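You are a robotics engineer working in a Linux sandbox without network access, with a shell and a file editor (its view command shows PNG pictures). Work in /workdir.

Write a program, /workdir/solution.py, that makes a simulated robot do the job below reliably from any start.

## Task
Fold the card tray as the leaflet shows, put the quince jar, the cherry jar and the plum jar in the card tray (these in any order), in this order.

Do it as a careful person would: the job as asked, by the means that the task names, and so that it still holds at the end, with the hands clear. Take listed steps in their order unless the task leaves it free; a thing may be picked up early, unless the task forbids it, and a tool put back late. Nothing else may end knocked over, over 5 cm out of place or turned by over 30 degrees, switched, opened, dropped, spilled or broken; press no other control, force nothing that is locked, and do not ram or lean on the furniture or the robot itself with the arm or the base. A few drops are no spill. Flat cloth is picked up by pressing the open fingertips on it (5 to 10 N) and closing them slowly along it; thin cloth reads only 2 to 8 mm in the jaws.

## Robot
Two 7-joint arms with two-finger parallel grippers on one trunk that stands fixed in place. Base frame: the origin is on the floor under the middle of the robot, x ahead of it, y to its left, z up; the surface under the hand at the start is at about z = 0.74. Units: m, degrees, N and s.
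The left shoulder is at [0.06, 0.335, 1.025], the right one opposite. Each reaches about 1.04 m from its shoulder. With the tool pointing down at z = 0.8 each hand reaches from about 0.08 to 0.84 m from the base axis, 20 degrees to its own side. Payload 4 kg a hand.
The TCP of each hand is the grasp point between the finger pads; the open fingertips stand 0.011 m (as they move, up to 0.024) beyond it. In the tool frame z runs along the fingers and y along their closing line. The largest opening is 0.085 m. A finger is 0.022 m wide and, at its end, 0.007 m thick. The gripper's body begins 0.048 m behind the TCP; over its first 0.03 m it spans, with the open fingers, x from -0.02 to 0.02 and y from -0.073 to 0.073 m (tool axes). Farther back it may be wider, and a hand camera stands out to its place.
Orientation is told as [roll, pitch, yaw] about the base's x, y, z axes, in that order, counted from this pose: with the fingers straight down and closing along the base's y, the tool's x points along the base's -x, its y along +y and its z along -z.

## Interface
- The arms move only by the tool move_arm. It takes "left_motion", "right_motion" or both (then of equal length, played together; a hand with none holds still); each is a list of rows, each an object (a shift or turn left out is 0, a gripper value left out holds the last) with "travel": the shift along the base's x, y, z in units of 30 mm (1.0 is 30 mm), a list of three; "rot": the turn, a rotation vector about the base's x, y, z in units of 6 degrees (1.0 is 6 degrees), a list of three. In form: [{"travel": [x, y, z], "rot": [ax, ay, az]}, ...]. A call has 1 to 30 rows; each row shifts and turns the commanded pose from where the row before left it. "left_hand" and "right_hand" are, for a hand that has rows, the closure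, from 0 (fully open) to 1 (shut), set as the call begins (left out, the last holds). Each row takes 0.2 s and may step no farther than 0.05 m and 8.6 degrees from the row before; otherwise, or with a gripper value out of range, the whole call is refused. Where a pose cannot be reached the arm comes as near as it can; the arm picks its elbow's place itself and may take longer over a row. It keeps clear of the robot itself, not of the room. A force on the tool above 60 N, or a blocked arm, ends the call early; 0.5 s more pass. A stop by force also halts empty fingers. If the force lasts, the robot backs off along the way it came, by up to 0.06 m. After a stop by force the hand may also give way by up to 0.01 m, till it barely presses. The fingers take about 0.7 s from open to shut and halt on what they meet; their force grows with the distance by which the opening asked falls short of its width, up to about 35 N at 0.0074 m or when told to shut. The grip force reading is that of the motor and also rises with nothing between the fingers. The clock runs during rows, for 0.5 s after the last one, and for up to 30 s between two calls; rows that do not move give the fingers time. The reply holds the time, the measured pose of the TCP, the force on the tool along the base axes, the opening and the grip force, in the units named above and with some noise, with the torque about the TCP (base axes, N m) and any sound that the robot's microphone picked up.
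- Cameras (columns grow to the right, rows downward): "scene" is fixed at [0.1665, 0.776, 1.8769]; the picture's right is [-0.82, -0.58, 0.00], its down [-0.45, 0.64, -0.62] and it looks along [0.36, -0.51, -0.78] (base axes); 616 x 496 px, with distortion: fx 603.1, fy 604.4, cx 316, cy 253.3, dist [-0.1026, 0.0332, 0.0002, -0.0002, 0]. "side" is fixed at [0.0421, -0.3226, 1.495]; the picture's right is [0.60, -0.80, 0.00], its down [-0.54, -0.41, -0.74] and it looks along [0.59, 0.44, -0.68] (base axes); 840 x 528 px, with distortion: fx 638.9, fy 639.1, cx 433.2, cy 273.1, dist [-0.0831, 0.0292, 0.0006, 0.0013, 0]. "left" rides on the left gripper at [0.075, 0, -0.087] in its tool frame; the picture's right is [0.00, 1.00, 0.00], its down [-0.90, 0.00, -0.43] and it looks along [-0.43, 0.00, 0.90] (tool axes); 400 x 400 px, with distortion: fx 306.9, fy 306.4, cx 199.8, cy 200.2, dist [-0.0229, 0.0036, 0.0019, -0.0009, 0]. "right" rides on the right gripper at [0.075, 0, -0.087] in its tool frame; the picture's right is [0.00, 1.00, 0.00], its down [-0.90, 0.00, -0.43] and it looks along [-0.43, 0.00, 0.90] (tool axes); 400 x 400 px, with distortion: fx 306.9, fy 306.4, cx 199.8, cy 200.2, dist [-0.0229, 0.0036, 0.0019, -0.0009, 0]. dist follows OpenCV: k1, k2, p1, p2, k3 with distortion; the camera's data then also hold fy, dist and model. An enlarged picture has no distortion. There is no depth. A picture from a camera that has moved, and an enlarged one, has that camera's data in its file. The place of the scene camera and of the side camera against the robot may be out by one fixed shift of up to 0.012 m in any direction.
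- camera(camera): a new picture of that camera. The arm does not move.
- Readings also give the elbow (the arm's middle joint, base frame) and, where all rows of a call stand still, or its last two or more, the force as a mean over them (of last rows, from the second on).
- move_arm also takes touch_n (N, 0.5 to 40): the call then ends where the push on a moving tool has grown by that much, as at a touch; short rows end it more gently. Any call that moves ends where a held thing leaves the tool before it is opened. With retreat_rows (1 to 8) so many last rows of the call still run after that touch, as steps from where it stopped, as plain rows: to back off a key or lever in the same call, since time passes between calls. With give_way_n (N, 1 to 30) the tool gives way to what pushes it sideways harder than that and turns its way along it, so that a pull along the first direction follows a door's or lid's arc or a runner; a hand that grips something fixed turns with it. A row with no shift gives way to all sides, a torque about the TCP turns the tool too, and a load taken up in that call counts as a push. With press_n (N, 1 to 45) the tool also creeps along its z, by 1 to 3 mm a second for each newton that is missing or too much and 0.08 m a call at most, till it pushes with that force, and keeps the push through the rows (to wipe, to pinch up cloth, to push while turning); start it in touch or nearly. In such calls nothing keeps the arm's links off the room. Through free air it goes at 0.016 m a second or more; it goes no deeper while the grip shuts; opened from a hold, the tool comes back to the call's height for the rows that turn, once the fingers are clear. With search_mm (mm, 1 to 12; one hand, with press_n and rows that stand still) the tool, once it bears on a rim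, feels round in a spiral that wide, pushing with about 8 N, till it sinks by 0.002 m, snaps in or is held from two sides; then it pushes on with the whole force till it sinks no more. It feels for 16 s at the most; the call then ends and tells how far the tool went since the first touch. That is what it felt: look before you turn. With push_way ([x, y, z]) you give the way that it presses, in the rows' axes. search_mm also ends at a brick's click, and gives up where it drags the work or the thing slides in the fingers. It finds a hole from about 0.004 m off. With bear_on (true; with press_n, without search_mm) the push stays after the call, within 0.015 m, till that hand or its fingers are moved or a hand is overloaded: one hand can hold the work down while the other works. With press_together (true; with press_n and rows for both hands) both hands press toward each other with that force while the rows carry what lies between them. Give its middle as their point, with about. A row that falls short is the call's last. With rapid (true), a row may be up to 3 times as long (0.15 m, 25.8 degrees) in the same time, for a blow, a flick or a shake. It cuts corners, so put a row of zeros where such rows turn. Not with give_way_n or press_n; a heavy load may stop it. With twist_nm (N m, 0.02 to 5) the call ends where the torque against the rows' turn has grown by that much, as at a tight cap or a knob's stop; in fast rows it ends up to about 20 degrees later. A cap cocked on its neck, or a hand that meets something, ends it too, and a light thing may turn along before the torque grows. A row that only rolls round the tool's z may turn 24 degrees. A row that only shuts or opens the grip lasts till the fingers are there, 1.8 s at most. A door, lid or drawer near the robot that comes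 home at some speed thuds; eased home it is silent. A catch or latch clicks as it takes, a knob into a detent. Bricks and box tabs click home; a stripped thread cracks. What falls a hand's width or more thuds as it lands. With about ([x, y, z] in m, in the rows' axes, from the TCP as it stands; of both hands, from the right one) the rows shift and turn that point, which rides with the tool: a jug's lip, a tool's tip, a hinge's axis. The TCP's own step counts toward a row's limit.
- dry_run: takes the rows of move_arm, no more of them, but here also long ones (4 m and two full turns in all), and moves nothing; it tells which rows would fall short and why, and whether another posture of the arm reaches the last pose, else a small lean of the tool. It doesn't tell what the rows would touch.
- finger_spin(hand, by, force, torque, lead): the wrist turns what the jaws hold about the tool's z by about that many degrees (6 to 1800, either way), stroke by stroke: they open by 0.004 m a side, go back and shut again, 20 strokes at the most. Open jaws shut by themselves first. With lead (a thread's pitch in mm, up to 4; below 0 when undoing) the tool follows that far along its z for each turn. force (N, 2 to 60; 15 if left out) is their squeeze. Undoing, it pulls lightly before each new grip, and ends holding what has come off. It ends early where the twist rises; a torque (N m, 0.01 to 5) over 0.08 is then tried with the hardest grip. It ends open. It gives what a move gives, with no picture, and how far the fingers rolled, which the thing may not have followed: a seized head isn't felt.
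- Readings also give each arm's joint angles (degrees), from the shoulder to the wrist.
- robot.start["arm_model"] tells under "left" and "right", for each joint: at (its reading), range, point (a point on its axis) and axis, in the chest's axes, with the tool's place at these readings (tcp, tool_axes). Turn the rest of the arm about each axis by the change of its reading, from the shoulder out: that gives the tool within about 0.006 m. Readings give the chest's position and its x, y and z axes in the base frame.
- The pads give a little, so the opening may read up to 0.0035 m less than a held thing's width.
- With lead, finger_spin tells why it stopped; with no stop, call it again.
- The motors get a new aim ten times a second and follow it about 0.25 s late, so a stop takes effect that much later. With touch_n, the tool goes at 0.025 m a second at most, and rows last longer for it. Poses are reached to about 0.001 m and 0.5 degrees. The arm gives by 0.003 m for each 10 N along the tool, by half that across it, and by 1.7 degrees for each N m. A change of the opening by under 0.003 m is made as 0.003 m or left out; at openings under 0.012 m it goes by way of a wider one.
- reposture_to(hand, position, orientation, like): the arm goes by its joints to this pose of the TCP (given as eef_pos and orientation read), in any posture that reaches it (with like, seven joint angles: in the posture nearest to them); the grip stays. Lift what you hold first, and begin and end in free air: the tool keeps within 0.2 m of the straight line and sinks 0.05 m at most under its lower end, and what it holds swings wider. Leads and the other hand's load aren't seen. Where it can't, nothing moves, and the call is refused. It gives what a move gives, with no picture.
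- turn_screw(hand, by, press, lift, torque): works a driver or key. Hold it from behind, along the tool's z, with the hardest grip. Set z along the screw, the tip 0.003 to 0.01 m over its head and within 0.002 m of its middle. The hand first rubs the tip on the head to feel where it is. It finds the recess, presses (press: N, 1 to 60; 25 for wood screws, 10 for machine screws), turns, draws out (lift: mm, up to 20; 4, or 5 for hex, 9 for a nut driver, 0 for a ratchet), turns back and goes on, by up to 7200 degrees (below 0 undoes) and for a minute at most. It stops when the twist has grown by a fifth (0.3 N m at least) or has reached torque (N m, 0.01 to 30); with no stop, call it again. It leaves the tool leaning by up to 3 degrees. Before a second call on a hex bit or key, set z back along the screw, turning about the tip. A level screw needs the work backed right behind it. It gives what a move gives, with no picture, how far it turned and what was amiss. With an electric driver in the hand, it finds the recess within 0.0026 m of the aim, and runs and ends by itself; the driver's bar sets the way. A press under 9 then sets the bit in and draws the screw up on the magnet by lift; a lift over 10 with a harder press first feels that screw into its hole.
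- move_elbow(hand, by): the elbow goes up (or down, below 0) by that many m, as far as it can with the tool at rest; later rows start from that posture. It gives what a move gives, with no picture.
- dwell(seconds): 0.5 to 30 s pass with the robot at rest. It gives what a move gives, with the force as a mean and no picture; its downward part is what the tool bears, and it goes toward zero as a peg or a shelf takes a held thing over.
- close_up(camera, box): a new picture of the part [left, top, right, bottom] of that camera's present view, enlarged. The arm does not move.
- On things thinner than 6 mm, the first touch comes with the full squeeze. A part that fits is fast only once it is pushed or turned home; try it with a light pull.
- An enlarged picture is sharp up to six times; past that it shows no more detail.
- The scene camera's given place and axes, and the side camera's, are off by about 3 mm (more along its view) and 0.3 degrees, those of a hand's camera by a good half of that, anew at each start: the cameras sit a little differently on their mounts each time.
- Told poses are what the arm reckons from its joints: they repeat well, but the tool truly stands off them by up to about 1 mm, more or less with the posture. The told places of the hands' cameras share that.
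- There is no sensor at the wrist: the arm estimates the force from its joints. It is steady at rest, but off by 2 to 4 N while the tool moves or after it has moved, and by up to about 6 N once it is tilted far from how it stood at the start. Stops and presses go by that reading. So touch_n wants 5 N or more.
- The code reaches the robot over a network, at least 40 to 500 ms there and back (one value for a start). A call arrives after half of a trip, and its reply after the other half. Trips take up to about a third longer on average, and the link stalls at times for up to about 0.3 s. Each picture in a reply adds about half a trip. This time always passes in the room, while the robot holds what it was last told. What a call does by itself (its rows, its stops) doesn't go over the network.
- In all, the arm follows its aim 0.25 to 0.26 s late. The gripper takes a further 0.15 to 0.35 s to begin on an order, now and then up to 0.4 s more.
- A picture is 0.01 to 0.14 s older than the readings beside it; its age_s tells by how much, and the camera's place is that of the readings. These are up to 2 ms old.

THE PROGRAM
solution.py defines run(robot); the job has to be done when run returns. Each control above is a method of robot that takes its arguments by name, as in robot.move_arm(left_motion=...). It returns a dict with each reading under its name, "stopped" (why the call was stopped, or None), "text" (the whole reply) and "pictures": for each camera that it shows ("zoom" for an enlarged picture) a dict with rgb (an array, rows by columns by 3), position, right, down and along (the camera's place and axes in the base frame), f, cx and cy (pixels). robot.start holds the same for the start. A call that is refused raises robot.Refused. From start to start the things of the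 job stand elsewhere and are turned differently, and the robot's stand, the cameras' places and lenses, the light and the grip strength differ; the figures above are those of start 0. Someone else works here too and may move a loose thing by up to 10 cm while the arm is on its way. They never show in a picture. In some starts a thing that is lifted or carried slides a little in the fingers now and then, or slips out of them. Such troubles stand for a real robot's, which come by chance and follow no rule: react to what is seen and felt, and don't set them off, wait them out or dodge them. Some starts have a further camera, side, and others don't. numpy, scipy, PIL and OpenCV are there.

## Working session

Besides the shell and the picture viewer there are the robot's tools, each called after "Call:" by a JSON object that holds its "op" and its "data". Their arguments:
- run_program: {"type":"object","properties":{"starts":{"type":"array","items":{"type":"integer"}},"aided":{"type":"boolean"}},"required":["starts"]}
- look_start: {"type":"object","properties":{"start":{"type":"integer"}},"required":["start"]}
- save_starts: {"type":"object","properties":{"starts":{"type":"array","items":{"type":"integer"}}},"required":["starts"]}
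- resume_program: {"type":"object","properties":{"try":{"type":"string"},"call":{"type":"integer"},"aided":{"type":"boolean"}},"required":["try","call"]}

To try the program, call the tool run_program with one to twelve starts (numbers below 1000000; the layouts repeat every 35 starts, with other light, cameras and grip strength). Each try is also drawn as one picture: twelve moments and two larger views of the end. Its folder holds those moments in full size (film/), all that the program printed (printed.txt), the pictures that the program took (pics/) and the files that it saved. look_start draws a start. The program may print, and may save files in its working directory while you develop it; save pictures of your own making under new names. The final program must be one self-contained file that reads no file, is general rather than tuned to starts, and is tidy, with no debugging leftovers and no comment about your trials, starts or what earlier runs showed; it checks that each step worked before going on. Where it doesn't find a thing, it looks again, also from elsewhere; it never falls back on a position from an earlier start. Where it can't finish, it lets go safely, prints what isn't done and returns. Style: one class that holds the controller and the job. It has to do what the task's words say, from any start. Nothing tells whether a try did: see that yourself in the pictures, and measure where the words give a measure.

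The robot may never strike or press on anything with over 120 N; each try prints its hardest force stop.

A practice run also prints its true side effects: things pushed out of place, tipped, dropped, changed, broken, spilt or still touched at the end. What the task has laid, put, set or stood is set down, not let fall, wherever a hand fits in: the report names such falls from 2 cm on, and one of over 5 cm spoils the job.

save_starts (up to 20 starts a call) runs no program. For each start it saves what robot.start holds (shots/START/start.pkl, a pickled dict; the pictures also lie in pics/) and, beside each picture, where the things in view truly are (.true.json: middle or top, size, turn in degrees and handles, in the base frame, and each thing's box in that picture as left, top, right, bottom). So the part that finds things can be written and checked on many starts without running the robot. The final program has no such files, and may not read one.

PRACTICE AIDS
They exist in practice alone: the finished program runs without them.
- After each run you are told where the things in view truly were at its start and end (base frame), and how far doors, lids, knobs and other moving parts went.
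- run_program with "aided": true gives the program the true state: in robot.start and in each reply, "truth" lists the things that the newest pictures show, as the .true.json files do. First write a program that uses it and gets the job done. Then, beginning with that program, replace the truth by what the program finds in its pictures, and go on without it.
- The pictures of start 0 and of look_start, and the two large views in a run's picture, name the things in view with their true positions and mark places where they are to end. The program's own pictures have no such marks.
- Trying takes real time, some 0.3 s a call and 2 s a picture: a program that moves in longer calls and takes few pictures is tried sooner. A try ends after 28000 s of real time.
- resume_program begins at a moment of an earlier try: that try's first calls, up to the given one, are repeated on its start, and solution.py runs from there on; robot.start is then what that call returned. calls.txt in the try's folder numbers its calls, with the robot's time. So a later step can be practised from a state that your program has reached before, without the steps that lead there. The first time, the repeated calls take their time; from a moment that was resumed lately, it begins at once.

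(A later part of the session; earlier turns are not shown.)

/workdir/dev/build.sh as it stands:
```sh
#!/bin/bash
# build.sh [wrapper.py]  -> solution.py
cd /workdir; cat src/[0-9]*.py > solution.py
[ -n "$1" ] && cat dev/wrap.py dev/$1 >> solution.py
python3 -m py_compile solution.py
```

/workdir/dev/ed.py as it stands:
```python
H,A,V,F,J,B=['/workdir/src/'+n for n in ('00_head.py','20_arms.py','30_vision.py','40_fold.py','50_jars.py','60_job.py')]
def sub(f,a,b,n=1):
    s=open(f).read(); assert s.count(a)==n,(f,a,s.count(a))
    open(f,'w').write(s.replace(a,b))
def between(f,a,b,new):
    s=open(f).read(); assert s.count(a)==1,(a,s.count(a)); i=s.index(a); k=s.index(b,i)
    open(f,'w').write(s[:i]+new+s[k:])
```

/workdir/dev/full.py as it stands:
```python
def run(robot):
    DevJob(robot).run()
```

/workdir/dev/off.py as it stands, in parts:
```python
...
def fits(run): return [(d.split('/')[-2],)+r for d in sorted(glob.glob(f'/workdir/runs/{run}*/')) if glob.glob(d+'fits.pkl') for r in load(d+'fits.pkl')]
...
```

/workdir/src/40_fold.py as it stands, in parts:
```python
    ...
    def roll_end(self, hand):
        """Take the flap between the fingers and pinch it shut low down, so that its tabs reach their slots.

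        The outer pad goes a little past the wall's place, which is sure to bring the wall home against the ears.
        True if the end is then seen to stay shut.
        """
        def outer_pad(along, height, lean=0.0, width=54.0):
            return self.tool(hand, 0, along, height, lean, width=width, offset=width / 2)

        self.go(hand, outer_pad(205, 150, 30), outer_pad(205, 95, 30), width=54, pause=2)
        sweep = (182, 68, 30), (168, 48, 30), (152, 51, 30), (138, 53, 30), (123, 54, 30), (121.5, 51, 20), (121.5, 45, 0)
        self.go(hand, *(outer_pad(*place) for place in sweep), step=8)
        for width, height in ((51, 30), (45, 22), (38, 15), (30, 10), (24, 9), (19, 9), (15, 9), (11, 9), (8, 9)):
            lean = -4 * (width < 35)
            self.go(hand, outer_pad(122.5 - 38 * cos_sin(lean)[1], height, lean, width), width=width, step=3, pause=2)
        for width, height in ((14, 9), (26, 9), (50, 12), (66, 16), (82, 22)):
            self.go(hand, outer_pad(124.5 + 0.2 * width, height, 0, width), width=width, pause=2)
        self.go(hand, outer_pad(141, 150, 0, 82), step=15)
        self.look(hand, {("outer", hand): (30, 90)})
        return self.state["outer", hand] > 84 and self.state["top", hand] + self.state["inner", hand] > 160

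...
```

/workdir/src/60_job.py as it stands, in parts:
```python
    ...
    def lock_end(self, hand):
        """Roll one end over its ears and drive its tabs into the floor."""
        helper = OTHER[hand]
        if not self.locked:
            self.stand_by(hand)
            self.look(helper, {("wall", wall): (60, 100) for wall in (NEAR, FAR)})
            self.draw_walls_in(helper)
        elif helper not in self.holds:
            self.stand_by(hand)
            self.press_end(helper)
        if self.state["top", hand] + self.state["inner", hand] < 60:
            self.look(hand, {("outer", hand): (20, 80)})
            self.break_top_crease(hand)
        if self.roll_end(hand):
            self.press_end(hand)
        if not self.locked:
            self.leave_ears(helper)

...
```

Call:
{"op": "run_program", "data": {"starts": [53,54,57,58,59,60,61,62], "aided": true}}

```text
start 53: the program ran to its end; ended at 899 s after 441 calls; force stops 0; side effects: none; picture: runs/079_start53/film.png
truly, at the start (base frame, m): card tray middle [0.648, -0.031, 0.741], turned 85.0 degrees; quince jar middle [0.578, 0.332, 0.776], turned -153.0 degrees; card tray inside top [0.644, -0.031, 0.743], turned 85.0 degrees; cherry jar middle [0.559, -0.427, 0.776], turned -26.0 degrees; plum jar middle [0.774, -0.288, 0.776], turned 64.0 degrees; card tray left back ear middle [0.539, -0.172, 0.741], turned to 0.0 degrees (shut 90.0, open 0.0); card tray left inner wall middle [0.629, -0.254, 0.741], turned to 0.0 degrees (shut 90.0, open 0.0); card tray left wall top middle [0.632, -0.22, 0.741], turned to 0.0 degrees (shut 90.0, open 0.0); card tray left outer wall middle [0.635, -0.185, 0.741], turned to 0.0 degrees (shut 90.0, open 0.0); card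 tray left front ear middle [0.731, -0.188, 0.741], turned to 0.0 degrees (shut 90.0, open 0.0); card tray right back ear middle [0.564, 0.127, 0.741], turned to 0.0 degrees (shut 90.0, open 0.0); card tray back wall middle [0.55, -0.023, 0.741], turned to 0.0 degrees (shut 90.0, open 0.0); card tray right outer wall middle [0.661, 0.123, 0.741], turned to 0.0 degrees (shut 90.0, open 0.0); card tray right wall top middle [0.664, 0.158, 0.741], turned to 0.0 degrees (shut 90.0, open 0.0); card tray right inner wall middle [0.667, 0.192, 0.741], turned to 0.0 degrees (shut 90.0, open 0.0); card tray front wall middle [0.746, -0.039, 0.741], turned to 0.0 degrees (shut 90.0, open 0.0)
truly, at the end (base frame, m): card tray middle [0.523, 0.071, 0.741], turned 89.0 degrees; quince jar middle [0.525, 0.141, 0.779], turned -124.0 degrees; card tray inside top [0.519, 0.071, 0.743], turned 89.0 degrees; cherry jar middle [0.524, 0.0, 0.779], turned -44.0 degrees; plum jar middle [0.525, 0.07, 0.779], turned 33.0 degrees; card tray left wall top middle [0.521, -0.05, 0.805], turned to 81.2 degrees (shut 90.0, open 0.0); card tray right wall top middle [0.525, 0.191, 0.804], turned to 93.9 degrees (shut 90.0, open 0.0); card tray right back ear middle [0.488, 0.191, 0.772], turned to 89.6 degrees (shut 90.0, open 0.0); card tray left back ear middle [0.484, -0.049, 0.772], turned to 89.6 degrees (shut 90.0, open 0.0); card tray left outer wall middle [0.52, -0.053, 0.773], turned to 89.6 degrees (shut 90.0, open 0.0); card tray right outer wall middle [0.525, 0.194, 0.773], turned to 89.6 degrees (shut 90.0, open 0.0); card tray left inner wall middle [0.521, -0.046, 0.775], turned to 98.1 degrees (shut 90.0, open 0.0); card tray right inner wall middle [0.525, 0.187, 0.773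], turned to 85.5 degrees (shut 90.0, open 0.0); card tray left front ear middle [0.557, -0.05, 0.772], turned to 89.6 degrees (shut 90.0, open 0.0); card tray right front ear middle [0.562, 0.19, 0.772], turned to 89.6 degrees (shut 90.0, open 0.0); card tray back wall middle [0.456, 0.072, 0.773], turned to 89.4 degrees (shut 90.0, open 0.0)
truly, parts that move: card tray left back ear turns from 90 (shut) to 0 (open) degrees: 0 at the start, 0 to 128.8 on the way, 89.6 at the end; card tray left inner wall turns from 90 (shut) to 0 (open) degrees: 0 at the start, 0 to 107 on the way, 98.1 at the end; card tray left wall top turns from 90 (shut) to 0 (open) degrees: 0 at the start, 0 to 97.7 on the way, 81.2 at the end; card tray left outer wall turns from 90 (shut) to 0 (open) degrees: 0 at the start, 0 to 92.1 on the way, 89.6 at the end; card tray left front ear turns from 90 (shut) to 0 (open) degrees: 0 at the start, -0.9 to 130.4 on the way, 89.6 at the end; card tray right back ear turns from 90 (shut) to 0 (open) degrees: 0 at the start, 0 to 129.9 on the way, 89.6 at the end; card tray back wall turns from 90 (shut) to 0 (open) degrees: 0 at the start, 0 to 134 on the way, 89.4 at the end; card tray right outer wall turns from 90 (shut) to 0 (open) degrees: 0 at the start, 0 to 91.6 on the way, 89.6 at the end

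start 54: the program ran to its end; ended at 744 s after 364 calls; force stops 0; side effects: none; picture: runs/079_start54/film.png
truly, at the start (base frame, m): card tray middle [0.586, -0.079, 0.741], turned 78.0 degrees; quince jar middle [0.617, 0.379, 0.776], turned 98.0 degrees; card tray inside top [0.582, -0.078, 0.743], turned 78.0 degrees; cherry jar middle [0.496, -0.471, 0.776], turned -44.0 degrees; plum jar middle [0.723, -0.289, 0.776], turned 10.0 degrees; card tray right back ear middle [0.523, 0.088, 0.741], turned to 0.0 degrees (shut 90.0, open 0.0); card tray right wall top middle [0.626, 0.106, 0.741], turned to 0.0 degrees (shut 90.0, open 0.0); card tray right outer wall middle [0.619, 0.072, 0.741], turned to 0.0 degrees (shut 90.0, open 0.0); card tray right inner wall middle [0.633, 0.14, 0.741], turned to 0.0 degrees (shut 90.0, open 0.0); card tray left back ear middle [0.46, -0.205, 0.741], turned to 0.0 degrees (shut 90.0, open 0.0); card tray left inner wall middle [0.538, -0.298, 0.741], turned to 0.0 degrees (shut 90.0, open 0.0); card tray left wall top middle [0.546, -0.265, 0.741], turned to 0.0 degrees (shut 90.0, open 0.0); card tray left outer wall middle [0.553, -0.231, 0.741], turned to 0.0 degrees (shut 90.0, open 0.0); card tray back wall middle [0.49, -0.058, 0.741], turned to 0.0 degrees (shut 90.0, open 0.0); card tray right front ear middle [0.712, 0.047, 0.741], turned to 0.0 degrees (shut 90.0, open 0.0); card tray left front ear middle [0.649, -0.246, 0.741], turned to 0.0 degrees (shut 90.0, open 0.0)
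truly, at the end (base frame, m): card tray middle [0.52, 0.068, 0.741], turned 89.0 degrees; quince jar middle [0.522, 0.138, 0.779], turned 131.0 degrees; card tray inside top [0.516, 0.068, 0.743], turned 89.0 degrees; cherry jar middle [0.519, -0.004, 0.779], turned -75.0 degrees; plum jar middle [0.521, 0.069, 0.779], turned -21.0 degrees; card tray left wall top middle [0.518, -0.053, 0.804], turned to 92.8 degrees (shut 90.0, open 0.0); card tray right wall top middle [0.523, 0.188, 0.804], turned to 93.8 degrees (shut 90.0, open 0.0); card tray left back ear middle [0.481, -0.052, 0.772], turned to 89.6 degrees (shut 90.0, open 0.0); card tray right back ear middle [0.486, 0.188, 0.772], turned to 89.6 degrees (shut 90.0, open 0.0); card tray left outer wall middle [0.518, -0.056, 0.773], turned to 89.6 degrees (shut 90.0, open 0.0); card tray right outer wall middle [0.523, 0.191, 0.773], turned to 89.6 degrees (shut 90.0, open 0.0); card tray left inner wall middle [0.518, -0.049, 0.773], turned to 86.5 degrees (shut 90.0, open 0.0); card tray right inner wall middle [0.522, 0.184, 0.773], turned to 85.5 degrees (shut 90.0, open 0.0); card tray left front ear middle [0.555, -0.053, 0.772], turned to 89.6 degrees (shut 90.0, open 0.0); card tray right front ear middle [0.559, 0.187, 0.772], turned to 89.6 degrees (shut 90.0, open 0.0); card tray back wall middle [0.454, 0.069, 0.773], turned to 89.4 degrees (shut 90.0, open 0.0)
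truly, parts that move: card tray right back ear turns from 90 (shut) to 0 (open) degrees: 0 at the start, 0 to 128.9 on the way, 89.6 at the end; card tray right wall top turns from 90 (shut) to 0 (open) degrees: 0 at the start, 0 to 98.6 on the way, 93.8 at the end; card tray right outer wall turns from 90 (shut) to 0 (open) degrees: 0 at the start, 0 to 91.5 on the way, 89.6 at the end; card tray right inner wall turns from 90 (shut) to 0 (open) degrees: 0 at the start, 0 to 108.6 on the way, 85.5 at the end; card tray left back ear turns from 90 (shut) to 0 (open) degrees: 0 at the start, 0 to 130.1 on the way, 89.6 at the end; card tray left inner wall turns from 90 (shut) to 0 (open) degrees: 0 at the start, 0 to 102 on the way, 86.5 at the end; card tray left wall top turns from 90 (shut) to 0 (open) degrees: 0 at the start, -0.5 to 99.4 on the way, 92.8 at the end; card tray left outer wall turns from 90 (shut) to 0 (open) degrees: 0 at the start, 0 to 91.2 on the way, 89.6 at the end

start 57: the program ran to its end; ended at 810 s after 414 calls; force stops 0; side effects: none; picture: runs/079_start57/film.png
truly, at the start (base frame, m): card tray middle [0.522, 0.069, 0.741], turned 87.0 degrees; quince jar middle [0.422, 0.354, 0.776], turned -49.0 degrees; card tray inside top [0.518, 0.069, 0.743], turned 87.0 degrees; cherry jar middle [0.668, -0.264, 0.776], turned -147.0 degrees; plum jar middle [0.407, -0.317, 0.776], turned 92.0 degrees; card tray right wall top middle [0.533, 0.258, 0.741], turned to 0.0 degrees (shut 90.0, open 0.0); card tray right back ear middle [0.434, 0.224, 0.741], turned to 0.0 degrees (shut 90.0, open 0.0); card tray right outer wall middle [0.531, 0.224, 0.741], turned to 0.0 degrees (shut 90.0, open 0.0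); card tray right inner wall middle [0.535, 0.293, 0.741], turned to 0.0 degrees (shut 90.0, open 0.0); card tray left inner wall middle [0.508, -0.155, 0.741], turned to 0.0 degrees (shut 90.0, open 0.0); card tray left wall top middle [0.51, -0.121, 0.741], turned to 0.0 degrees (shut 90.0, open 0.0); card tray left outer wall middle [0.512, -0.086, 0.741], turned to 0.0 degrees (shut 90.0, open 0.0); card tray right front ear middle [0.627, 0.213, 0.741], turned to 0.0 degrees (shut 90.0, open 0.0); card tray left front ear middle [0.609, -0.087, 0.741], turned to 0.0 degrees (shut 90.0, open 0.0); card tray left back ear middle [0.416, -0.075, 0.741], turned to 0.0 degrees (shut 90.0, open 0.0); card tray back wall middle [0.424, 0.075, 0.741], turned to 0.0 degrees (shut 90.0, open 0.0)
truly, at the end (base frame, m): card tray middle [0.47, 0.069, 0.741], turned 89.0 degrees; quince jar middle [0.473, 0.138, 0.779], turned -6.0 degrees; card tray inside top [0.466, 0.069, 0.743], turned 89.0 degrees; cherry jar middle [0.47, 0.072, 0.779], turned -177.0 degrees; plum jar middle [0.472, -0.002, 0.779], turned 62.0 degrees; card tray right wall top middle [0.472, 0.189, 0.804], turned to 94.2 degrees (shut 90.0, open 0.0); card tray left wall top middle [0.468, -0.051, 0.804], turned to 93.4 degrees (shut 90.0, open 0.0); card tray right back ear middle [0.435, 0.19, 0.772], turned to 89.6 degrees (shut 90.0, open 0.0); card tray left back ear middle [0.431, -0.05, 0.772], turned to 89.6 degrees (shut 90.0, open 0.0); card tray right outer wall middle [0.472, 0.193, 0.773], turned to 89.6 degrees (shut 90.0, open 0.0); card tray left outer wall middle [0.468, -0.055, 0.773], turned to 89.6 degrees (shut 90.0, open 0.0); card tray right inner wall middle [0.472, 0.185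, 0.773], turned to 85.1 degrees (shut 90.0, open 0.0); card tray left inner wall middle [0.468, -0.047, 0.773], turned to 85.9 degrees (shut 90.0, open 0.0); card tray right front ear middle [0.509, 0.188, 0.772], turned to 89.6 degrees (shut 90.0, open 0.0); card tray left front ear middle [0.505, -0.052, 0.772], turned to 89.6 degrees (shut 90.0, open 0.0); card tray back wall middle [0.403, 0.07, 0.773], turned to 89.4 degrees (shut 90.0, open 0.0)
truly, parts that move: card tray right wall top turns from 90 (shut) to 0 (open) degrees: 0 at the start, -0.3 to 98.6 on the way, 94.2 at the end; card tray right back ear turns from 90 (shut) to 0 (open) degrees: 0 at the start, -0.3 to 130 on the way, 89.6 at the end; card tray right outer wall turns from 90 (shut) to 0 (open) degrees: 0 at the start, 0 to 92.3 on the way, 89.6 at the end; card tray right inner wall turns from 90 (shut) to 0 (open) degrees: 0 at the start, 0 to 106.4 on the way, 85.1 at the end; card tray left inner wall turns from 90 (shut) to 0 (open) degrees: 0 at the start, 0 to 100.7 on the way, 85.9 at the end; card tray left wall top turns from 90 (shut) to 0 (open) degrees: 0 at the start, -0.1 to 98.3 on the way, 93.4 at the end; card tray left outer wall turns from 90 (shut) to 0 (open) degrees: 0 at the start, 0 to 91.1 on the way, 89.6 at the end; card tray right front ear turns from 90 (shut) to 0 (open) degrees: 0 at the start, -1.3 to 129.4 on the way, 89.6 at the end

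start 58: the program ran to its end; ended at 794 s after 406 calls; force stops 0; side effects: none; picture: runs/079_start58/film.png
truly, at the start (base frame, m): card tray middle [0.656, 0.012, 0.741], turned 111.0 degrees; quince jar middle [0.546, 0.403, 0.776], turned -63.0 degrees; card tray inside top [0.652, 0.011, 0.743], turned 111.0 degrees; cherry jar middle [0.628, -0.395, 0.776], turned -38.0 degrees; plum jar middle [0.549, -0.291, 0.776], turned 165.0 degrees; card tray left back ear middle [0.619, -0.162, 0.741], turned to 0.0 degrees (shut 90.0, open 0.0); card tray left inner wall middle [0.736, -0.197, 0.741], turned to 0.0 degrees (shut 90.0, open 0.0); card tray left wall top middle [0.723, -0.165, 0.741], turned to 0.0 degrees (shut 90.0, open 0.0); card tray left outer wall middle [0.711, -0.133, 0.741], turned to 0.0 degrees (shut 90.0, open 0.0); card tray right back ear middle [0.512, 0.118, 0.741], turned to 0.0 degrees (shut 90.0, open 0.0); card tray back wall middle [0.564, -0.023, 0.741], turned to 0.0 degrees (shut 90.0, open 0.0); card tray right wall top middle [0.588, 0.19, 0.741], turned to 0.0 degrees (shut 90.0, open 0.0); card tray right inner wall middle [0.576, 0.222, 0.741], turned to 0.0 degrees (shut 90.0, open 0.0); card tray right outer wall middle [0.601, 0.157, 0.741], turned to 0.0 degrees (shut 90.0, open 0.0); card tray left front ear middle [0.8, -0.094, 0.741], turned to 0.0 degrees (shut 90.0, open 0.0); card tray right front ear middle [0.693, 0.187, 0.741], turned to 0.0 degrees (shut 90.0, open 0.0)
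truly, at the end (base frame, m): card tray middle [0.569, 0.072, 0.741], turned 92.0 degrees; quince jar middle [0.568, 0.141, 0.779], turned -31.0 degrees; card tray inside top [0.565, 0.071, 0.743], turned 92.0 degrees; cherry jar middle [0.572, 0.001, 0.779], turned -67.0 degrees; plum jar middle [0.57, 0.07, 0.779], turned 136.0 degrees; card tray right wall top middle [0.566, 0.192, 0.804], turned to 93.8 degrees (shut 90.0, open 0.0); card tray left wall top middle [0.573, -0.049, 0.804], turned to 93.8 degrees (shut 90.0, open 0.0); card tray right back ear middle [0.529, 0.19, 0.772], turned to 89.6 degrees (shut 90.0, open 0.0); card tray left back ear middle [0.536, -0.05, 0.772], turned to 89.6 degrees (shut 90.0, open 0.0); card tray right outer wall middle [0.565, 0.195, 0.773], turned to 89.6 degrees (shut 90.0, open 0.0); card tray left outer wall middle [0.573, -0.052, 0.773], turned to 89.6 degrees (shut 90.0, open 0.0); card tray right inner wall middle [0.566, 0.188, 0.773], turned to 85.6 degrees (shut 90.0, open 0.0); card tray left inner wall middle [0.573, -0.045, 0.773], turned to 85.6 degrees (shut 90.0, open 0.0); card tray right front ear middle [0.602, 0.193, 0.772], turned to 89.6 degrees (shut 90.0, open 0.0); card tray left front ear middle [0.61, -0.047, 0.772], turned to 89.6 degrees (shut 90.0, open 0.0); card tray back wall middle [0.503, 0.069, 0.773], turned to 89.3 degrees (shut 90.0, open 0.0)
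truly, parts that move: card tray left back ear turns from 90 (shut) to 0 (open) degrees: 0 at the start, 0 to 130 on the way, 89.6 at the end; card tray left inner wall turns from 90 (shut) to 0 (open) degrees: 0 at the start, 0 to 109 on the way, 85.6 at the end; card tray left wall top turns from 90 (shut) to 0 (open) degrees: 0 at the start, -0.6 to 98.9 on the way, 93.8 at the end; card tray left outer wall turns from 90 (shut) to 0 (open) degrees: 0 at the start, 0 to 91.7 on the way, 89.6 at the end; card tray right back ear turns from 90 (shut) to 0 (open) degrees: 0 at the start, 0 to 128.3 on the way, 89.6 at the end; card tray back wall turns from 90 (shut) to 0 (open) degrees: 0 at the start, 0 to 133.6 on the way, 89.3 at the end; card tray right wall top turns from 90 (shut) to 0 (open) degrees: 0 at the start, 0 to 99.1 on the way, 93.8 at the end; card tray right inner wall turns from 90 (shut) to 0 (open) degrees: 0 at the start, 0 to 109.3 on the way, 85.6 at the end

start 59: the program ran to its end; ended at 955 s after 417 calls; force stops 0; side effects: none; picture: runs/079_start59/film.png
truly, at the start (base frame, m): card tray middle [0.559, 0.048, 0.741], turned -92.0 degrees; quince jar middle [0.567, 0.389, 0.776], turned 156.0 degrees; card tray inside top [0.563, 0.048, 0.743], turned -92.0 degrees; cherry jar middle [0.555, -0.275, 0.776], turned 17.0 degrees; plum jar middle [0.689, -0.302, 0.776], turned -57.0 degrees; card tray left front ear middle [0.468, 0.202, 0.741], turned to 0.0 degrees (shut 90.0, open 0.0); card tray left outer wall middle [0.565, 0.203, 0.741], turned to 0.0 degrees (shut 90.0, open 0.0); card tray left wall top middle [0.567, 0.238, 0.741], turned to 0.0 degrees (shut 90.0, open 0.0); card tray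 left inner wall middle [0.568, 0.272, 0.741], turned to 0.0 degrees (shut 90.0, open 0.0); card tray right inner wall middle [0.549, -0.176, 0.741], turned to 0.0 degrees (shut 90.0, open 0.0); card tray left back ear middle [0.662, 0.194, 0.741], turned to 0.0 degrees (shut 90.0, open 0.0); card tray front wall middle [0.46, 0.052, 0.741], turned to 0.0 degrees (shut 90.0, open 0.0); card tray right wall top middle [0.55, -0.141, 0.741], turned to 0.0 degrees (shut 90.0, open 0.0); card tray right front ear middle [0.456, -0.097, 0.741], turned to 0.0 degrees (shut 90.0, open 0.0); card tray right outer wall middle [0.552, -0.107, 0.741], turned to 0.0 degrees (shut 90.0, open 0.0); card tray back wall middle [0.657, 0.044, 0.741], turned to 0.0 degrees (shut 90.0, open 0.0)
truly, at the end (base frame, m): card tray middle [0.521, 0.068, 0.741], turned -91.0 degrees; quince jar middle [0.524, 0.138, 0.779], turned -175.0 degrees; card tray inside top [0.525, 0.068, 0.743], turned -91.0 degrees; cherry jar middle [0.523, -0.002, 0.779], turned -13.0 degrees; plum jar middle [0.523, 0.066, 0.779], turned -84.0 degrees; card tray right wall top middle [0.518, -0.052, 0.804], turned to 90.4 degrees (shut 90.0, open 0.0); card tray left wall top middle [0.523, 0.188, 0.804], turned to 94.8 degrees (shut 90.0, open 0.0); card tray right front ear middle [0.481, -0.051, 0.772], turned to 89.6 degrees (shut 90.0, open 0.0); card tray left front ear middle [0.486, 0.189, 0.772], turned to 89.6 degrees (shut 90.0, open 0.0); card tray right outer wall middle [0.518, -0.055, 0.773], turned to 89.6 degrees (shut 90.0, open 0.0); card tray left outer wall middle [0.523, 0.192, 0.773], turned to 89.6 degrees (shut 90.0, open 0.0); card tray right inner wall middle [0.518, -0.048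, 0.773], turned to 88.9 degrees (shut 90.0, open 0.0); card tray left inner wall middle [0.523, 0.184, 0.773], turned to 84.5 degrees (shut 90.0, open 0.0); card tray right back ear middle [0.555, -0.053, 0.772], turned to 89.6 degrees (shut 90.0, open 0.0); card tray left back ear middle [0.56, 0.187, 0.772], turned to 89.6 degrees (shut 90.0, open 0.0); card tray front wall middle [0.454, 0.07, 0.773], turned to 89.3 degrees (shut 90.0, open 0.0)
truly, parts that move: card tray left front ear turns from 90 (shut) to 0 (open) degrees: 0 at the start, 0 to 129.6 on the way, 89.6 at the end; card tray left outer wall turns from 90 (shut) to 0 (open) degrees: 0 at the start, 0 to 91.3 on the way, 89.6 at the end; card tray left wall top turns from 90 (shut) to 0 (open) degrees: 0 at the start, 0 to 98.4 on the way, 94.8 at the end; card tray left inner wall turns from 90 (shut) to 0 (open) degrees: 0 at the start, 0 to 98.8 on the way, 84.5 at the end; card tray right inner wall turns from 90 (shut) to 0 (open) degrees: 0 at the start, 0 to 106.9 on the way, 88.9 at the end; card tray left back ear turns from 90 (shut) to 0 (open) degrees: 0 at the start, -0.3 to 131.8 on the way, 89.6 at the end; card tray front wall turns from 90 (shut) to 0 (open) degrees: 0 at the start, 0 to 132.8 on the way, 89.3 at the end; card tray right wall top turns from 90 (shut) to 0 (open) degrees: 0 at the start, -0.2 to 98.8 on the way, 90.4 at the end

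start 60: the program ran to its end; ended at 823 s after 391 calls; force stops 0; side effects: none; picture: runs/079_start60/film.png
truly, at the start (base frame, m): card tray middle [0.557, 0.031, 0.741], turned -114.0 degrees; quince jar middle [0.542, 0.408, 0.776], turned 26.0 degrees; card tray inside top [0.56, 0.029, 0.743], turned -114.0 degrees; cherry jar middle [0.425, -0.315, 0.776], turned 7.0 degrees; plum jar middle [0.707, -0.336, 0.776], turned -141.0 degrees; card tray front wall middle [0.467, 0.071, 0.741], turned to 0.0 degrees (shut 90.0, open 0.0); card tray left front ear middle [0.53, 0.207, 0.741], turned to 0.0 degrees (shut 90.0, open 0.0); card tray right inner wall middle [0.465, -0.174, 0.741], turned to 0.0 degrees (shut 90.0, open 0.0); card tray right wall top middle [0.479, -0.142, 0.741], turned to 0.0 degrees (shut 90.0, open 0.0); card tray right outer wall middle [0.493, -0.111, 0.741], turned to 0.0 degrees (shut 90.0, open 0.0); card tray right front ear middle [0.407, -0.066, 0.741], turned to 0.0 degrees (shut 90.0, open 0.0); card tray left outer wall middle [0.621, 0.172, 0.741], turned to 0.0 degrees (shut 90.0, open 0.0); card tray left wall top middle [0.635, 0.204, 0.741], turned to 0.0 degrees (shut 90.0, open 0.0); card tray right back ear middle [0.583, -0.146, 0.741], turned to 0.0 degrees (shut 90.0, open 0.0); card tray left inner wall middle [0.649, 0.235, 0.741], turned to 0.0 degrees (shut 90.0, open 0.0); card tray back wall middle [0.646, -0.01, 0.741], turned to 0.0 degrees (shut 90.0, open 0.0)
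truly, at the end (base frame, m): card tray middle [0.472, 0.072, 0.741], turned -91.0 degrees; quince jar middle [0.476, 0.143, 0.779], turned 55.0 degrees; card tray inside top [0.476, 0.072, 0.743], turned -91.0 degrees; cherry jar middle [0.472, 0.001, 0.779], turned -26.0 degrees; plum jar middle [0.474, 0.073, 0.779], turned -173.0 degrees; card tray right wall top middle [0.469, -0.048, 0.804], turned to 93.9 degrees (shut 90.0, open 0.0); card tray left wall top middle [0.475, 0.192, 0.804], turned to 94.5 degrees (shut 90.0, open 0.0); card tray right front ear middle [0.432, -0.047, 0.772], turned to 89.6 degrees (shut 90.0, open 0.0); card tray right outer wall middle [0.469, -0.051, 0.773], turned to 89.6 degrees (shut 90.0, open 0.0); card tray left front ear middle [0.438, 0.193, 0.772], turned to 89.6 degrees (shut 90.0, open 0.0); card tray left outer wall middle [0.475, 0.196, 0.773], turned to 89.6 degrees (shut 90.0, open 0.0); card tray right inner wall middle [0.469, -0.044, 0.773], turned to 85.4 degrees (shut 90.0, open 0.0); card tray left inner wall middle [0.475, 0.188, 0.773], turned to 84.8 degrees (shut 90.0, open 0.0); card tray right back ear middle [0.506, -0.049, 0.772], turned to 89.6 degrees (shut 90.0, open 0.0); card tray left back ear middle [0.512, 0.191, 0.772], turned to 89.6 degrees (shut 90.0, open 0.0); card tray front wall middle [0.405, 0.074, 0.773], turned to 89.4 degrees (shut 90.0, open 0.0)
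truly, parts that move: card tray front wall turns from 90 (shut) to 0 (open) degrees: 0 at the start, 0 to 133.2 on the way, 89.4 at the end; card tray left front ear turns from 90 (shut) to 0 (open) degrees: 0 at the start, 0 to 128.4 on the way, 89.6 at the end; card tray right inner wall turns from 90 (shut) to 0 (open) degrees: 0 at the start, 0 to 103.1 on the way, 85.4 at the end; card tray right wall top turns from 90 (shut) to 0 (open) degrees: 0 at the start, -0.4 to 98.6 on the way, 93.9 at the end; card tray right outer wall turns from 90 (shut) to 0 (open) degrees: 0 at the start, 0 to 91.4 on the way, 89.6 at the end; card tray right front ear turns from 90 (shut) to 0 (open) degrees: 0 at the start, 0 to 130.3 on the way, 89.6 at the end; card tray left outer wall turns from 90 (shut) to 0 (open) degrees: 0 at the start, 0 to 91.8 on the way, 89.6 at the end; card tray left wall top turns from 90 (shut) to 0 (open) degrees: 0 at the start, -0.6 to 98.9 on the way, 94.5 at the end

start 61: the program ran to its end; ended at 944 s after 411 calls; force stops 0; side effects: none; picture: runs/079_start61/film.png
truly, at the start (base frame, m): card tray middle [0.596, 0.107, 0.741], turned 59.0 degrees; quince jar middle [0.542, 0.541, 0.776], turned -80.0 degrees; card tray inside top [0.593, 0.109, 0.743], turned 59.0 degrees; cherry jar middle [0.847, -0.142, 0.776], turned 117.0 degrees; plum jar middle [0.589, -0.257, 0.776], turned -164.0 degrees; card tray left inner wall middle [0.481, -0.085, 0.741], turned to 0.0 degrees (shut 90.0, open 0.0); card tray left wall top middle [0.498, -0.055, 0.741], turned to 0.0 degrees (shut 90.0, open 0.0); card tray left front ear middle [0.602, -0.071, 0.741], turned to 0.0 degrees (shut 90.0, open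 0.0); card tray left outer wall middle [0.516, -0.026, 0.741], turned to 0.0 degrees (shut 90.0, open 0.0); card tray back wall middle [0.512, 0.158, 0.741], turned to 0.0 degrees (shut 90.0, open 0.0); card tray left back ear middle [0.436, 0.029, 0.741], turned to 0.0 degrees (shut 90.0, open 0.0); card tray right back ear middle [0.591, 0.286, 0.741], turned to 0.0 degrees (shut 90.0, open 0.0); card tray front wall middle [0.68, 0.057, 0.741], turned to 0.0 degrees (shut 90.0, open 0.0); card tray right outer wall middle [0.676, 0.24, 0.741], turned to 0.0 degrees (shut 90.0, open 0.0); card tray right wall top middle [0.694, 0.27, 0.741], turned to 0.0 degrees (shut 90.0, open 0.0); card tray right inner wall middle [0.712, 0.299, 0.741], turned to 0.0 degrees (shut 90.0, open 0.0)
truly, at the end (base frame, m): card tray middle [0.564, 0.069, 0.741], turned 89.0 degrees; quince jar middle [0.567, 0.139, 0.779], turned -51.0 degrees; card tray inside top [0.56, 0.069, 0.743], turned 89.0 degrees; cherry jar middle [0.564, -0.003, 0.779], turned 87.0 degrees; plum jar middle [0.568, 0.068, 0.779], turned 157.0 degrees; card tray left wall top middle [0.561, -0.052, 0.804], turned to 93.7 degrees (shut 90.0, open 0.0); card tray right wall top middle [0.567, 0.189, 0.804], turned to 93.9 degrees (shut 90.0, open 0.0); card tray left back ear middle [0.524, -0.051, 0.772], turned to 89.6 degrees (shut 90.0, open 0.0); card tray right back ear middle [0.53, 0.19, 0.772], turned to 89.6 degrees (shut 90.0, open 0.0); card tray left outer wall middle [0.561, -0.055, 0.773], turned to 89.6 degrees (shut 90.0, open 0.0); card tray right outer wall middle [0.567, 0.192, 0.773], turned to 89.6 degrees (shut 90.0, open 0.0); card tray left inner wall middle [0.561, -0.048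, 0.773], turned to 85.6 degrees (shut 90.0, open 0.0); card tray right inner wall middle [0.567, 0.185, 0.773], turned to 85.5 degrees (shut 90.0, open 0.0); card tray left front ear middle [0.597, -0.052, 0.771], turned to 89.6 degrees (shut 90.0, open 0.0); card tray right front ear middle [0.603, 0.188, 0.771], turned to 89.6 degrees (shut 90.0, open 0.0); card tray back wall middle [0.497, 0.07, 0.773], turned to 89.4 degrees (shut 90.0, open 0.0)
truly, parts that move: card tray left inner wall turns from 90 (shut) to 0 (open) degrees: 0 at the start, 0 to 108.5 on the way, 85.6 at the end; card tray left wall top turns from 90 (shut) to 0 (open) degrees: 0 at the start, -0.3 to 99.2 on the way, 93.7 at the end; card tray left front ear turns from 90 (shut) to 0 (open) degrees: 0 at the start, -2.6 to 131.5 on the way, 89.6 at the end; card tray left outer wall turns from 90 (shut) to 0 (open) degrees: 0 at the start, 0 to 92.9 on the way, 89.6 at the end; card tray back wall turns from 90 (shut) to 0 (open) degrees: 0 at the start, 0 to 135 on the way, 89.4 at the end; card tray left back ear turns from 90 (shut) to 0 (open) degrees: 0 at the start, -1.4 to 129.4 on the way, 89.6 at the end; card tray right back ear turns from 90 (shut) to 0 (open) degrees: 0 at the start, -1.4 to 130.5 on the way, 89.6 at the end; card tray front wall turns from 90 (shut) to 0 (open) degrees: 0 at the start, 0 to 135.7 on the way, 90.6 at the end

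start 62: the program ran to its end; ended at 782 s after 389 calls; force stops 0; side effects: none; picture: runs/079_start62/film.png
truly, at the start (base frame, m): card tray middle [0.526, 0.061, 0.741], turned 93.0 degrees; quince jar middle [0.686, 0.431, 0.776], turned -12.0 degrees; card tray inside top [0.522, 0.06, 0.743], turned 93.0 degrees; cherry jar middle [0.686, -0.25, 0.776], turned 45.0 degrees; plum jar middle [0.565, -0.241, 0.776], turned -38.0 degrees; card tray left inner wall middle [0.536, -0.163, 0.741], turned to 0.0 degrees (shut 90.0, open 0.0); card tray left wall top middle [0.535, -0.129, 0.741], turned to 0.0 degrees (shut 90.0, open 0.0); card tray left outer wall middle [0.533, -0.094, 0.741], turned to 0.0 degrees (shut 90.0, open 0.0); card tray left back ear middle [0.436, -0.094, 0.741], turned to 0.0 degrees (shut 90.0, open 0.0); card tray left front ear middle [0.629, -0.085, 0.741], turned to 0.0 degrees (shut 90.0, open 0.0); card tray right back ear middle [0.422, 0.206, 0.741], turned to 0.0 degrees (shut 90.0, open 0.0); card tray right outer wall middle [0.518, 0.215, 0.741], turned to 0.0 degrees (shut 90.0, open 0.0); card tray back wall middle [0.428, 0.056, 0.741], turned to 0.0 degrees (shut 90.0, open 0.0); card tray right wall top middle [0.517, 0.25, 0.741], turned to 0.0 degrees (shut 90.0, open 0.0); card tray right inner wall middle [0.515, 0.284, 0.741], turned to 0.0 degrees (shut 90.0, open 0.0); card tray right front ear middle [0.615, 0.215, 0.741], turned to 0.0 degrees (shut 90.0, open 0.0)
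truly, at the end (base frame, m): card tray middle [0.471, 0.07, 0.741], turned 91.0 degrees; quince jar middle [0.472, 0.139, 0.779], turned 20.0 degrees; card tray inside top [0.467, 0.07, 0.743], turned 91.0 degrees; cherry jar middle [0.473, 0.001, 0.779], turned 2.0 degrees; plum jar middle [0.473, 0.07, 0.779], turned -66.0 degrees; card tray right wall top middle [0.468, 0.191, 0.804], turned to 94.8 degrees (shut 90.0, open 0.0); card tray left wall top middle [0.473, -0.05, 0.804], turned to 93.6 degrees (shut 90.0, open 0.0); card tray right back ear middle [0.431, 0.19, 0.772], turned to 89.6 degrees (shut 90.0, open 0.0); card tray left back ear middle [0.436, -0.05, 0.772], turned to 89.6 degrees (shut 90.0, open 0.0); card tray right outer wall middle [0.468, 0.194, 0.773], turned to 89.6 degrees (shut 90.0, open 0.0); card tray left outer wall middle [0.473, -0.053, 0.773], turned to 89.6 degrees (shut 90.0, open 0.0); card tray right inner wall middle [0.468, 0.187, 0.773], turned to 84.5 degrees (shut 90.0, open 0.0); card tray left inner wall middle [0.473, -0.046, 0.773], turned to 85.8 degrees (shut 90.0, open 0.0); card tray right front ear middle [0.505, 0.191, 0.772], turned to 89.6 degrees (shut 90.0, open 0.0); card tray left front ear middle [0.51, -0.049, 0.772], turned to 89.6 degrees (shut 90.0, open 0.0); card tray back wall middle [0.404, 0.069, 0.773], turned to 89.4 degrees (shut 90.0, open 0.0)
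truly, parts that move: card tray left inner wall turns from 90 (shut) to 0 (open) degrees: 0 at the start, 0 to 99.1 on the way, 85.8 at the end; card tray left wall top turns from 90 (shut) to 0 (open) degrees: 0 at the start, 0 to 99 on the way, 93.6 at the end; card tray left outer wall turns from 90 (shut) to 0 (open) degrees: 0 at the start, 0 to 91.9 on the way, 89.6 at the end; card tray left back ear turns from 90 (shut) to 0 (open) degrees: 0 at the start, -0.7 to 127.1 on the way, 89.6 at the end; card tray left front ear turns from 90 (shut) to 0 (open) degrees: 0 at the start, -0.1 to 129.2 on the way, 89.6 at the end; card tray right back ear turns from 90 (shut) to 0 (open) degrees: 0 at the start, -0.7 to 129.5 on the way, 89.6 at the end; card tray right outer wall turns from 90 (shut) to 0 (open) degrees: 0 at the start, 0 to 92.1 on the way, 89.6 at the end; card tray back wall turns from 90 (shut) to 0 (open) degrees: 0 at the start, 0 to 134.5 on the way, 89.4 at the end
Could not put the cherry jar in the tray the cherry jar is not where it was
```

```bash
cd /workdir; for s in 53 54 57 58 59 60 61 62; do echo == $s; grep -E "^(FAIL|MOVED|JARERR)|FIT False" runs/079_start$s/log.txt | cut -c1-200; grep -c "^STEP" runs/079_start$s/log.txt; grep "^FIT" runs/079_start$s/log.txt | awk '{print $3}' | sort | tail -3 | tr '\n' ' '; done; awk '/lock the right end/{p=1} /put the/{p=0} p' runs/079_start53/log.txt | tail -32 | cut -c1-230
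```

```text
== 53
MOVED 417 cherry jar [0.559, -0.427, 0.776] [0.547, -0.369, 0.776] -26.0 -14.0
20
mis0.0047 mis0.0054 mis0.0069 == 54
15
mis0.0039 mis0.0040 mis0.0046 == 57
MOVED 30 quince jar [0.422, 0.354, 0.776] [0.475, 0.39, 0.776] -49.0 -34.0
18
mis0.0042 mis0.0042 mis0.0052 == 58
JARERR 1 cherry [ 623.8 -390.8] [ 628. -395.   36.]
JARERR 1 plum [ 518.1 -361.4] [ 522. -363.   36.]
18
mis0.0048 mis0.0048 mis0.0052 == 59
MOVED 360 plum jar [0.689, -0.302, 0.776] [0.696, -0.359, 0.776] -57.0 -56.0
19
mis0.0051 mis0.0056 mis0.0058 == 60
17
mis0.0045 mis0.0062 mis0.0068 == 61
MOVED 165 plum jar [0.664, -0.256, 0.776] [0.663, -0.188, 0.776] -164.0 -172.0
JARERR 1 cherry [ 729.2 -364.3] [ 727. -368.   36.]
18
mis0.0041 mis0.0046 mis0.0047 == 62
MOVED 349 cherry jar [0.686, -0.25, 0.776] [0.631, -0.292, 0.776] 45.0 31.0
FAIL 353 put the cherry jar in the tray the cherry jar is not where it was
17
mis0.0041 mis0.0043 mis0.0043 [343] roll_end R(-1,-119.8,8.6) F(-2,1,-1) w14  NW=87? FW=88 LNE=90 LFE=90 RNE=90 RFE=90 LO=89.6 LT=94.9 LI=85.4 RO=89.7 RT=79.6 RI=100.5 |-1,2,2 a0 
[344] roll_end R(-1,-116.5,8.6) F(-1,-1,-1) w26  NW=87? FW=88 LNE=90 LFE=90 RNE=90 RFE=90 LO=89.6 LT=94.9 LI=85.4 RO=89.6 RT=79.6 RI=99.7 |-1,2,2 a0 
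[345] roll_end R(-0,-109.3,11.7) F(-0,-0,-1) w50  NW=87? FW=88 LNE=90 LFE=90 RNE=90 RFE=90 LO=89.6 LT=94.9 LI=85.4 RO=89.6 RT=79.6 RI=99.7 |-1,2,2 a0 
[346] roll_end R(-1,-105.4,15.5) F(-1,-0,-1) w66  NW=87? FW=88 LNE=90 LFE=90 RNE=90 RFE=90 LO=89.6 LT=94.9 LI=85.4 RO=89.6 RT=79.6 RI=99.7 |-1,2,2 a0 
[347] roll_end R(-1,-100.5,21.7) F(-0,-1,-1) w82  NW=87? FW=88 LNE=90 LFE=90 RNE=90 RFE=90 LO=89.6 LT=94.9 LI=85.4 RO=89.6 RT=79.6 RI=99.7 |-1,2,2 a0 
[348] roll_end R(-0,-100.0,150.4) F(-2,-1,-2) w82  NW=87? FW=88 LNE=90 LFE=90 RNE=90 RFE=90 LO=89.6 LT=94.9 LI=85.4 RO=89.6 RT=79.6 RI=99.7 |-1,2,2 a0 
[349] rise R(-1,-100.2,161.7) F(-1,-1,-2) w82  NW=88 FW=88 LNE=90 LFE=90 RNE=90? RFE=90 LO=90 LT=95 LI=85 RO=90 RT=80 RI=100 |-1,2,2 a0 
[350] look R(-1,-139.4,219.2) F(-0,-1,-1)  NW=88 FW=88 LNE=90 LFE=90 RNE=90 RFE=90? LO=90 LT=95 LI=85 RO=90 RT=80 RI=100 |-1,2,2 a0 
[352] look R(-71,-179.0,269.5) F(-2,0,-0)  NW=88 FW=88 LNE=90 LFE=90 RNE=90 RFE=90 LO=90 LT=95 LI=85 RO=90? RT=80 RI=100 |-1,2,2 a0 
FIT True mis0.0029 1.4s [524.7  70.6  -0.8] err(1.7,0.6,0.2) NW=86 FW=89 LNE=90 LFE=90 RNE=85/90 RFE=78/90 LO=90 LT=90/95 LI=90/85 RO=89 RT=76/80 RI=80/100
STEP 353 t=749/1432 roll and lock the right end edge 400.0 q[616  384.2] c[ 558.1 -425.5] p[ 728.1 -361.1]
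[354] roll_end R(-0,-181.8,108.3) F(-1,1,-0) w54  NW=88? FW=88 LNE=90 LFE=90 RNE=90 RFE=90 LO=89.6 LT=94.9 LI=85.4 RO=89.6 RT=79.6 RI=99.7 |-2,-1,2 a-0 
[355] roll_end R(1,-97.4,46.5) F(-1,-5,2) w55  NW=88? FW=89 LNE=90 LFE=90 RNE=90 RFE=90 LO=89.6 LT=94.9 LI=85.4 RO=90.4 RT=79.9 RI=99.4 |-2,-1,1 a-0  heard: click, click
[356] roll_end R(2,-99.1,31.6) F(-1,-4,0) w52  NW=88? FW=89 LNE=90 LFE=90 RNE=90 RFE=90 LO=89.6 LT=94.9 LI=85.3 RO=90.3 RT=80.2 RI=99.0 |-2,-1,1 a-0 
[357] roll_end R(1,-102.6,23.5) F(-1,-5,1) w46  NW=88? FW=89 LNE=90 LFE=90 RNE=90 RFE=90 LO=89.6 LT=94.9 LI=85.3 RO=90.0 RT=80.4 RI=98.9 |-2,-1,1 a-0 
[358] roll_end R(1,-105.8,16.3) F(-0,-3,3) w39  NW=88? FW=89 LNE=90 LFE=90 RNE=90 RFE=90 LO=89.6 LT=94.9 LI=85.3 RO=89.8 RT=80.5 RI=98.7 |-2,-1,1 a-0 
[359] roll_end R(1,-112.9,10.4) F(-2,-5,4) w31  NW=88? FW=89 LNE=90 LFE=90 RNE=90 RFE=90 LO=89.6 LT=94.9 LI=85.3 RO=90.4 RT=80.7 RI=98.6 |-2,-1,1 a-0 
[360] roll_end R(1,-115.7,9.7) F(0,-5,3) w24  NW=88? FW=89 LNE=90 LFE=90 RNE=90 RFE=90 LO=89.6 LT=94.9 LI=85.3 RO=90.4 RT=80.7 RI=98.6 |-2,-1,1 a-0 
[361] roll_end R(1,-117.7,9.0) F(-1,-4,1) w20  NW=88? FW=89 LNE=90 LFE=90 RNE=90 RFE=90 LO=89.6 LT=94.9 LI=85.3 RO=90.4 RT=80.7 RI=98.6 |-2,-1,1 a-0 
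[362] roll_end R(1,-119.6,8.5) F(-1,-3,1) w16  NW=88? FW=89 LNE=90 LFE=90 RNE=90 RFE=90 LO=89.6 LT=94.9 LI=85.3 RO=90.4 RT=80.7 RI=98.5 |-2,-1,1 a-0 
[363] roll_end R(0,-121.4,8.3) F(-2,-3,0) w11  NW=88? FW=89 LNE=90 LFE=90 RNE=90 RFE=90 LO=89.6 LT=94.9 LI=85.3 RO=90.4 RT=81.2 RI=99.2 |-2,-1,2 a-0 
[364] roll_end R(0,-121.1,8.8) F(0,-2,0) w11  NW=88? FW=89 LNE=90 LFE=90 RNE=90 RFE=90 LO=89.6 LT=94.9 LI=85.2 RO=90.4 RT=81.2 RI=99.2 |-2,-1,2 a-0 
[365] roll_end R(1,-120.8,8.6) F(-0,0,-1) w14  NW=88? FW=89 LNE=90 LFE=90 RNE=90 RFE=90 LO=89.6 LT=94.9 LI=85.2 RO=89.6 RT=81.2 RI=98.1 |-2,-1,1 a-0 
[366] roll_end R(0,-117.3,8.5) F(-1,0,-1) w26  NW=88? FW=89 LNE=90 LFE=90 RNE=90 RFE=90 LO=89.6 LT=94.9 LI=85.2 RO=89.6 RT=81.2 RI=98.1 |-2,-1,2 a-0 
[367] roll_end R(0,-109.9,12.1) F(-1,-2,-2) w50  NW=88? FW=89 LNE=90 LFE=90 RNE=90 RFE=90 LO=89.6 LT=94.9 LI=85.2 RO=89.6 RT=81.2 RI=98.1 |-2,-1,2 a-0 
[368] roll_end R(0,-105.6,15.7) F(-1,-0,-1) w66  NW=88? FW=89 LNE=90 LFE=90 RNE=90 RFE=90 LO=89.6 LT=94.9 LI=85.2 RO=89.6 RT=81.2 RI=98.1 |-2,-1,1 a-0 
[369] roll_end R(1,-100.5,21.0) F(1,-2,-1) w82  NW=88? FW=89 LNE=90 LFE=90 RNE=90 RFE=90 LO=89.6 LT=94.9 LI=85.2 RO=89.6 RT=81.2 RI=98.1 |-2,-1,2 a-0 
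[370] roll_end R(0,-100.1,149.7) F(-0,-1,-1) w82  NW=88? FW=89 LNE=90 LFE=90 RNE=90 RFE=90 LO=89.6 LT=94.9 LI=85.2 RO=89.6 RT=81.2 RI=98.1 |-2,-1,2 a-0 
[371] rise R(0,-100.5,161.9) F(-1,-1,-1) w82  NW=89 FW=89 LNE=90 LFE=90 RNE=90? RFE=90 LO=90 LT=95 LI=85 RO=90 RT=81 RI=98 |-2,-1,2 a-0 
[372] look R(1,-140.7,219.5) F(-2,-1,0)  NW=89 FW=89 LNE=90 LFE=90 RNE=90? RFE=90 LO=90 LT=95 LI=85 RO=90 RT=81 RI=98 |-2,-1,1 a-0 
[374] look R(-69,-180.9,269.7) F(-1,-0,-2)  NW=89 FW=89 LNE=90 LFE=90 RNE=90? RFE=90 LO=90 LT=95 LI=85 RO=90 RT=81 RI=98 |-2,-1,2 a-0 
FIT True mis0.0012 0.4s [524.6  71.5  -0.8] err(1.6,1.5,0.2) NW=88 FW=91 LNE=90 LFE=90 RNE=86/90 RFE=77/90 LO=90 LT=90/95 LI=90/85 RO=88 RT=78/81 RI=80/98
```

```bash
cd /workdir/dev; cat > e37.py <<'E'
from off import *
for r in ('063','064','066','067','068','069','07'):
  for name,n,shots,before,changed,T,after in fits(r):
    if changed and len(changed)==1 and list(changed.values())[0]==(30,90) and T:
        h=list(changed)[0][1]
        print(name,n,h[0],' '.join('%.0f/%.0f'%(after[k,h],T[k,h]) for k in('outer','top','inner')),end=' | ')
print()
E
python3 e37.py | fold -w 220
```

```text
077_start49 277 l 83/83 56/53 84/70 | 077_start49 315 l 87/87 91/56 89/75 | 077_start49 356 l 87/87 91/55 89/74 | 078_start52 317 l 88/90 90/80 90/99 | 078_start52 369 r 89/90 88/80 87/99 | 078_start53 305 l 89/90 91/80 
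89/100 | 078_start56 288 l 88/90 86/80 91/99 | 078_start56 341 r 89/90 90/82 91/98 | 079_start53 302 l 88/90 90/79 90/100 | 079_start53 353 r 89/90 76/80 80/100 | 079_start53 375 r 88/90 78/81 80/98 | 079_start54 248 l 9
1/90 79/80 87/99 | 079_start54 301 r 89/90 83/81 88/98 | 079_start57 299 l 88/90 90/80 90/99 | 079_start57 351 r 88/90 89/82 89/97 | 079_start58 291 l 89/90 90/80 89/99 | 079_start58 343 r 89/90 98/79 84/100 | 079_start5
9 300 l 89/90 89/82 89/97 | 079_start59 351 r 91/90 80/79 101/100 | 079_start60 276 l 91/90 93/81 89/98 | 079_start60 328 r 89/90 88/81 89/99 | 079_start61 282 l 89/90 93/80 89/100 | 079_start61 334 r 89/90 95/80 89/99 |
 079_start62 248 l 90/90 81/81 88/98 | 079_start62 302 r 88/90 90/82 89/98 | 
```

```bash
cd /workdir; cat > /tmp/p.py <<'E'
import sys; sys.path.insert(0,'dev')
from ed import *
sub(F,'''self.state["inner", hand] > 160''','''self.state["inner", hand] > 150''')
sub(B,'''        if self.roll_end(hand):''','''        if self.roll_end(hand) or self.clicks >= 2:''')
E
python3 /tmp/p.py; dev/build.sh full.py; grep -n "heard" runs/079_start*/log.txt | sed -E 's/ NW=.*heard/ heard/' | cut -c1-150
```

```text
runs/079_start53/log.txt:275:[305] hold L(0,118.6,64.2) F(-0,-2,22)  heard: click, click
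runs/079_start53/log.txt:324:[355] roll_end R(1,-97.4,46.5) F(-1,-5,2) w55  heard: click, click
runs/079_start54/log.txt:229:[251] hold L(0,118.9,64.7) F(-2,-2,24)  heard: click, click
runs/079_start54/log.txt:266:[289] roll_end L(0,119.2,64.3) F(-1,-1,24) R(-0,-120.0,9.1) F(0,-3,0) w12  heard: click, click
runs/079_start57/log.txt:255:[286] roll_end L(-1,119.6,8.4) F(-1,-2,-1) w11  heard: click, click
runs/079_start57/log.txt:305:[338] roll_end L(0,117.2,64.1) F(-2,-0,24) R(-1,-118.1,8.7) F(2,-1,-0) w15  heard: click, click
runs/079_start58/log.txt:266:[294] hold L(0,118.9,64.2) F(-3,1,23)  heard: click, click
runs/079_start58/log.txt:316:[346] hold R(-0,-118.1,64.0) F(-2,1,22)  heard: click, click
runs/079_start59/log.txt:256:[285] roll_end L(0,115.1,8.2) F(-1,-0,0) w20  heard: click, click
runs/079_start59/log.txt:322:[354] hold R(-0,-118.7,64.9) F(-3,-1,26)  heard: click, click
runs/079_start60/log.txt:236:[263] roll_end L(0,119.3,8.6) F(1,-2,0) w12  heard: click, click
runs/079_start60/log.txt:286:[315] roll_end R(1,-120.6,8.7) F(-1,2,0) w12  heard: click, click
runs/079_start61/log.txt:252:[285] hold L(1,119.3,65.4) F(2,-1,25)  heard: click, click
runs/079_start61/log.txt:302:[337] hold R(0,-118.5,64.9) F(1,-0,25)  heard: click, click
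runs/079_start62/log.txt:214:[235] roll_end L(-0,120.2,8.1) F(-1,0,0) w12  heard: click, click
runs/079_start62/log.txt:266:[289] roll_end R(0,-119.9,7.9) F(1,-0,0) w12  heard: click, click
```

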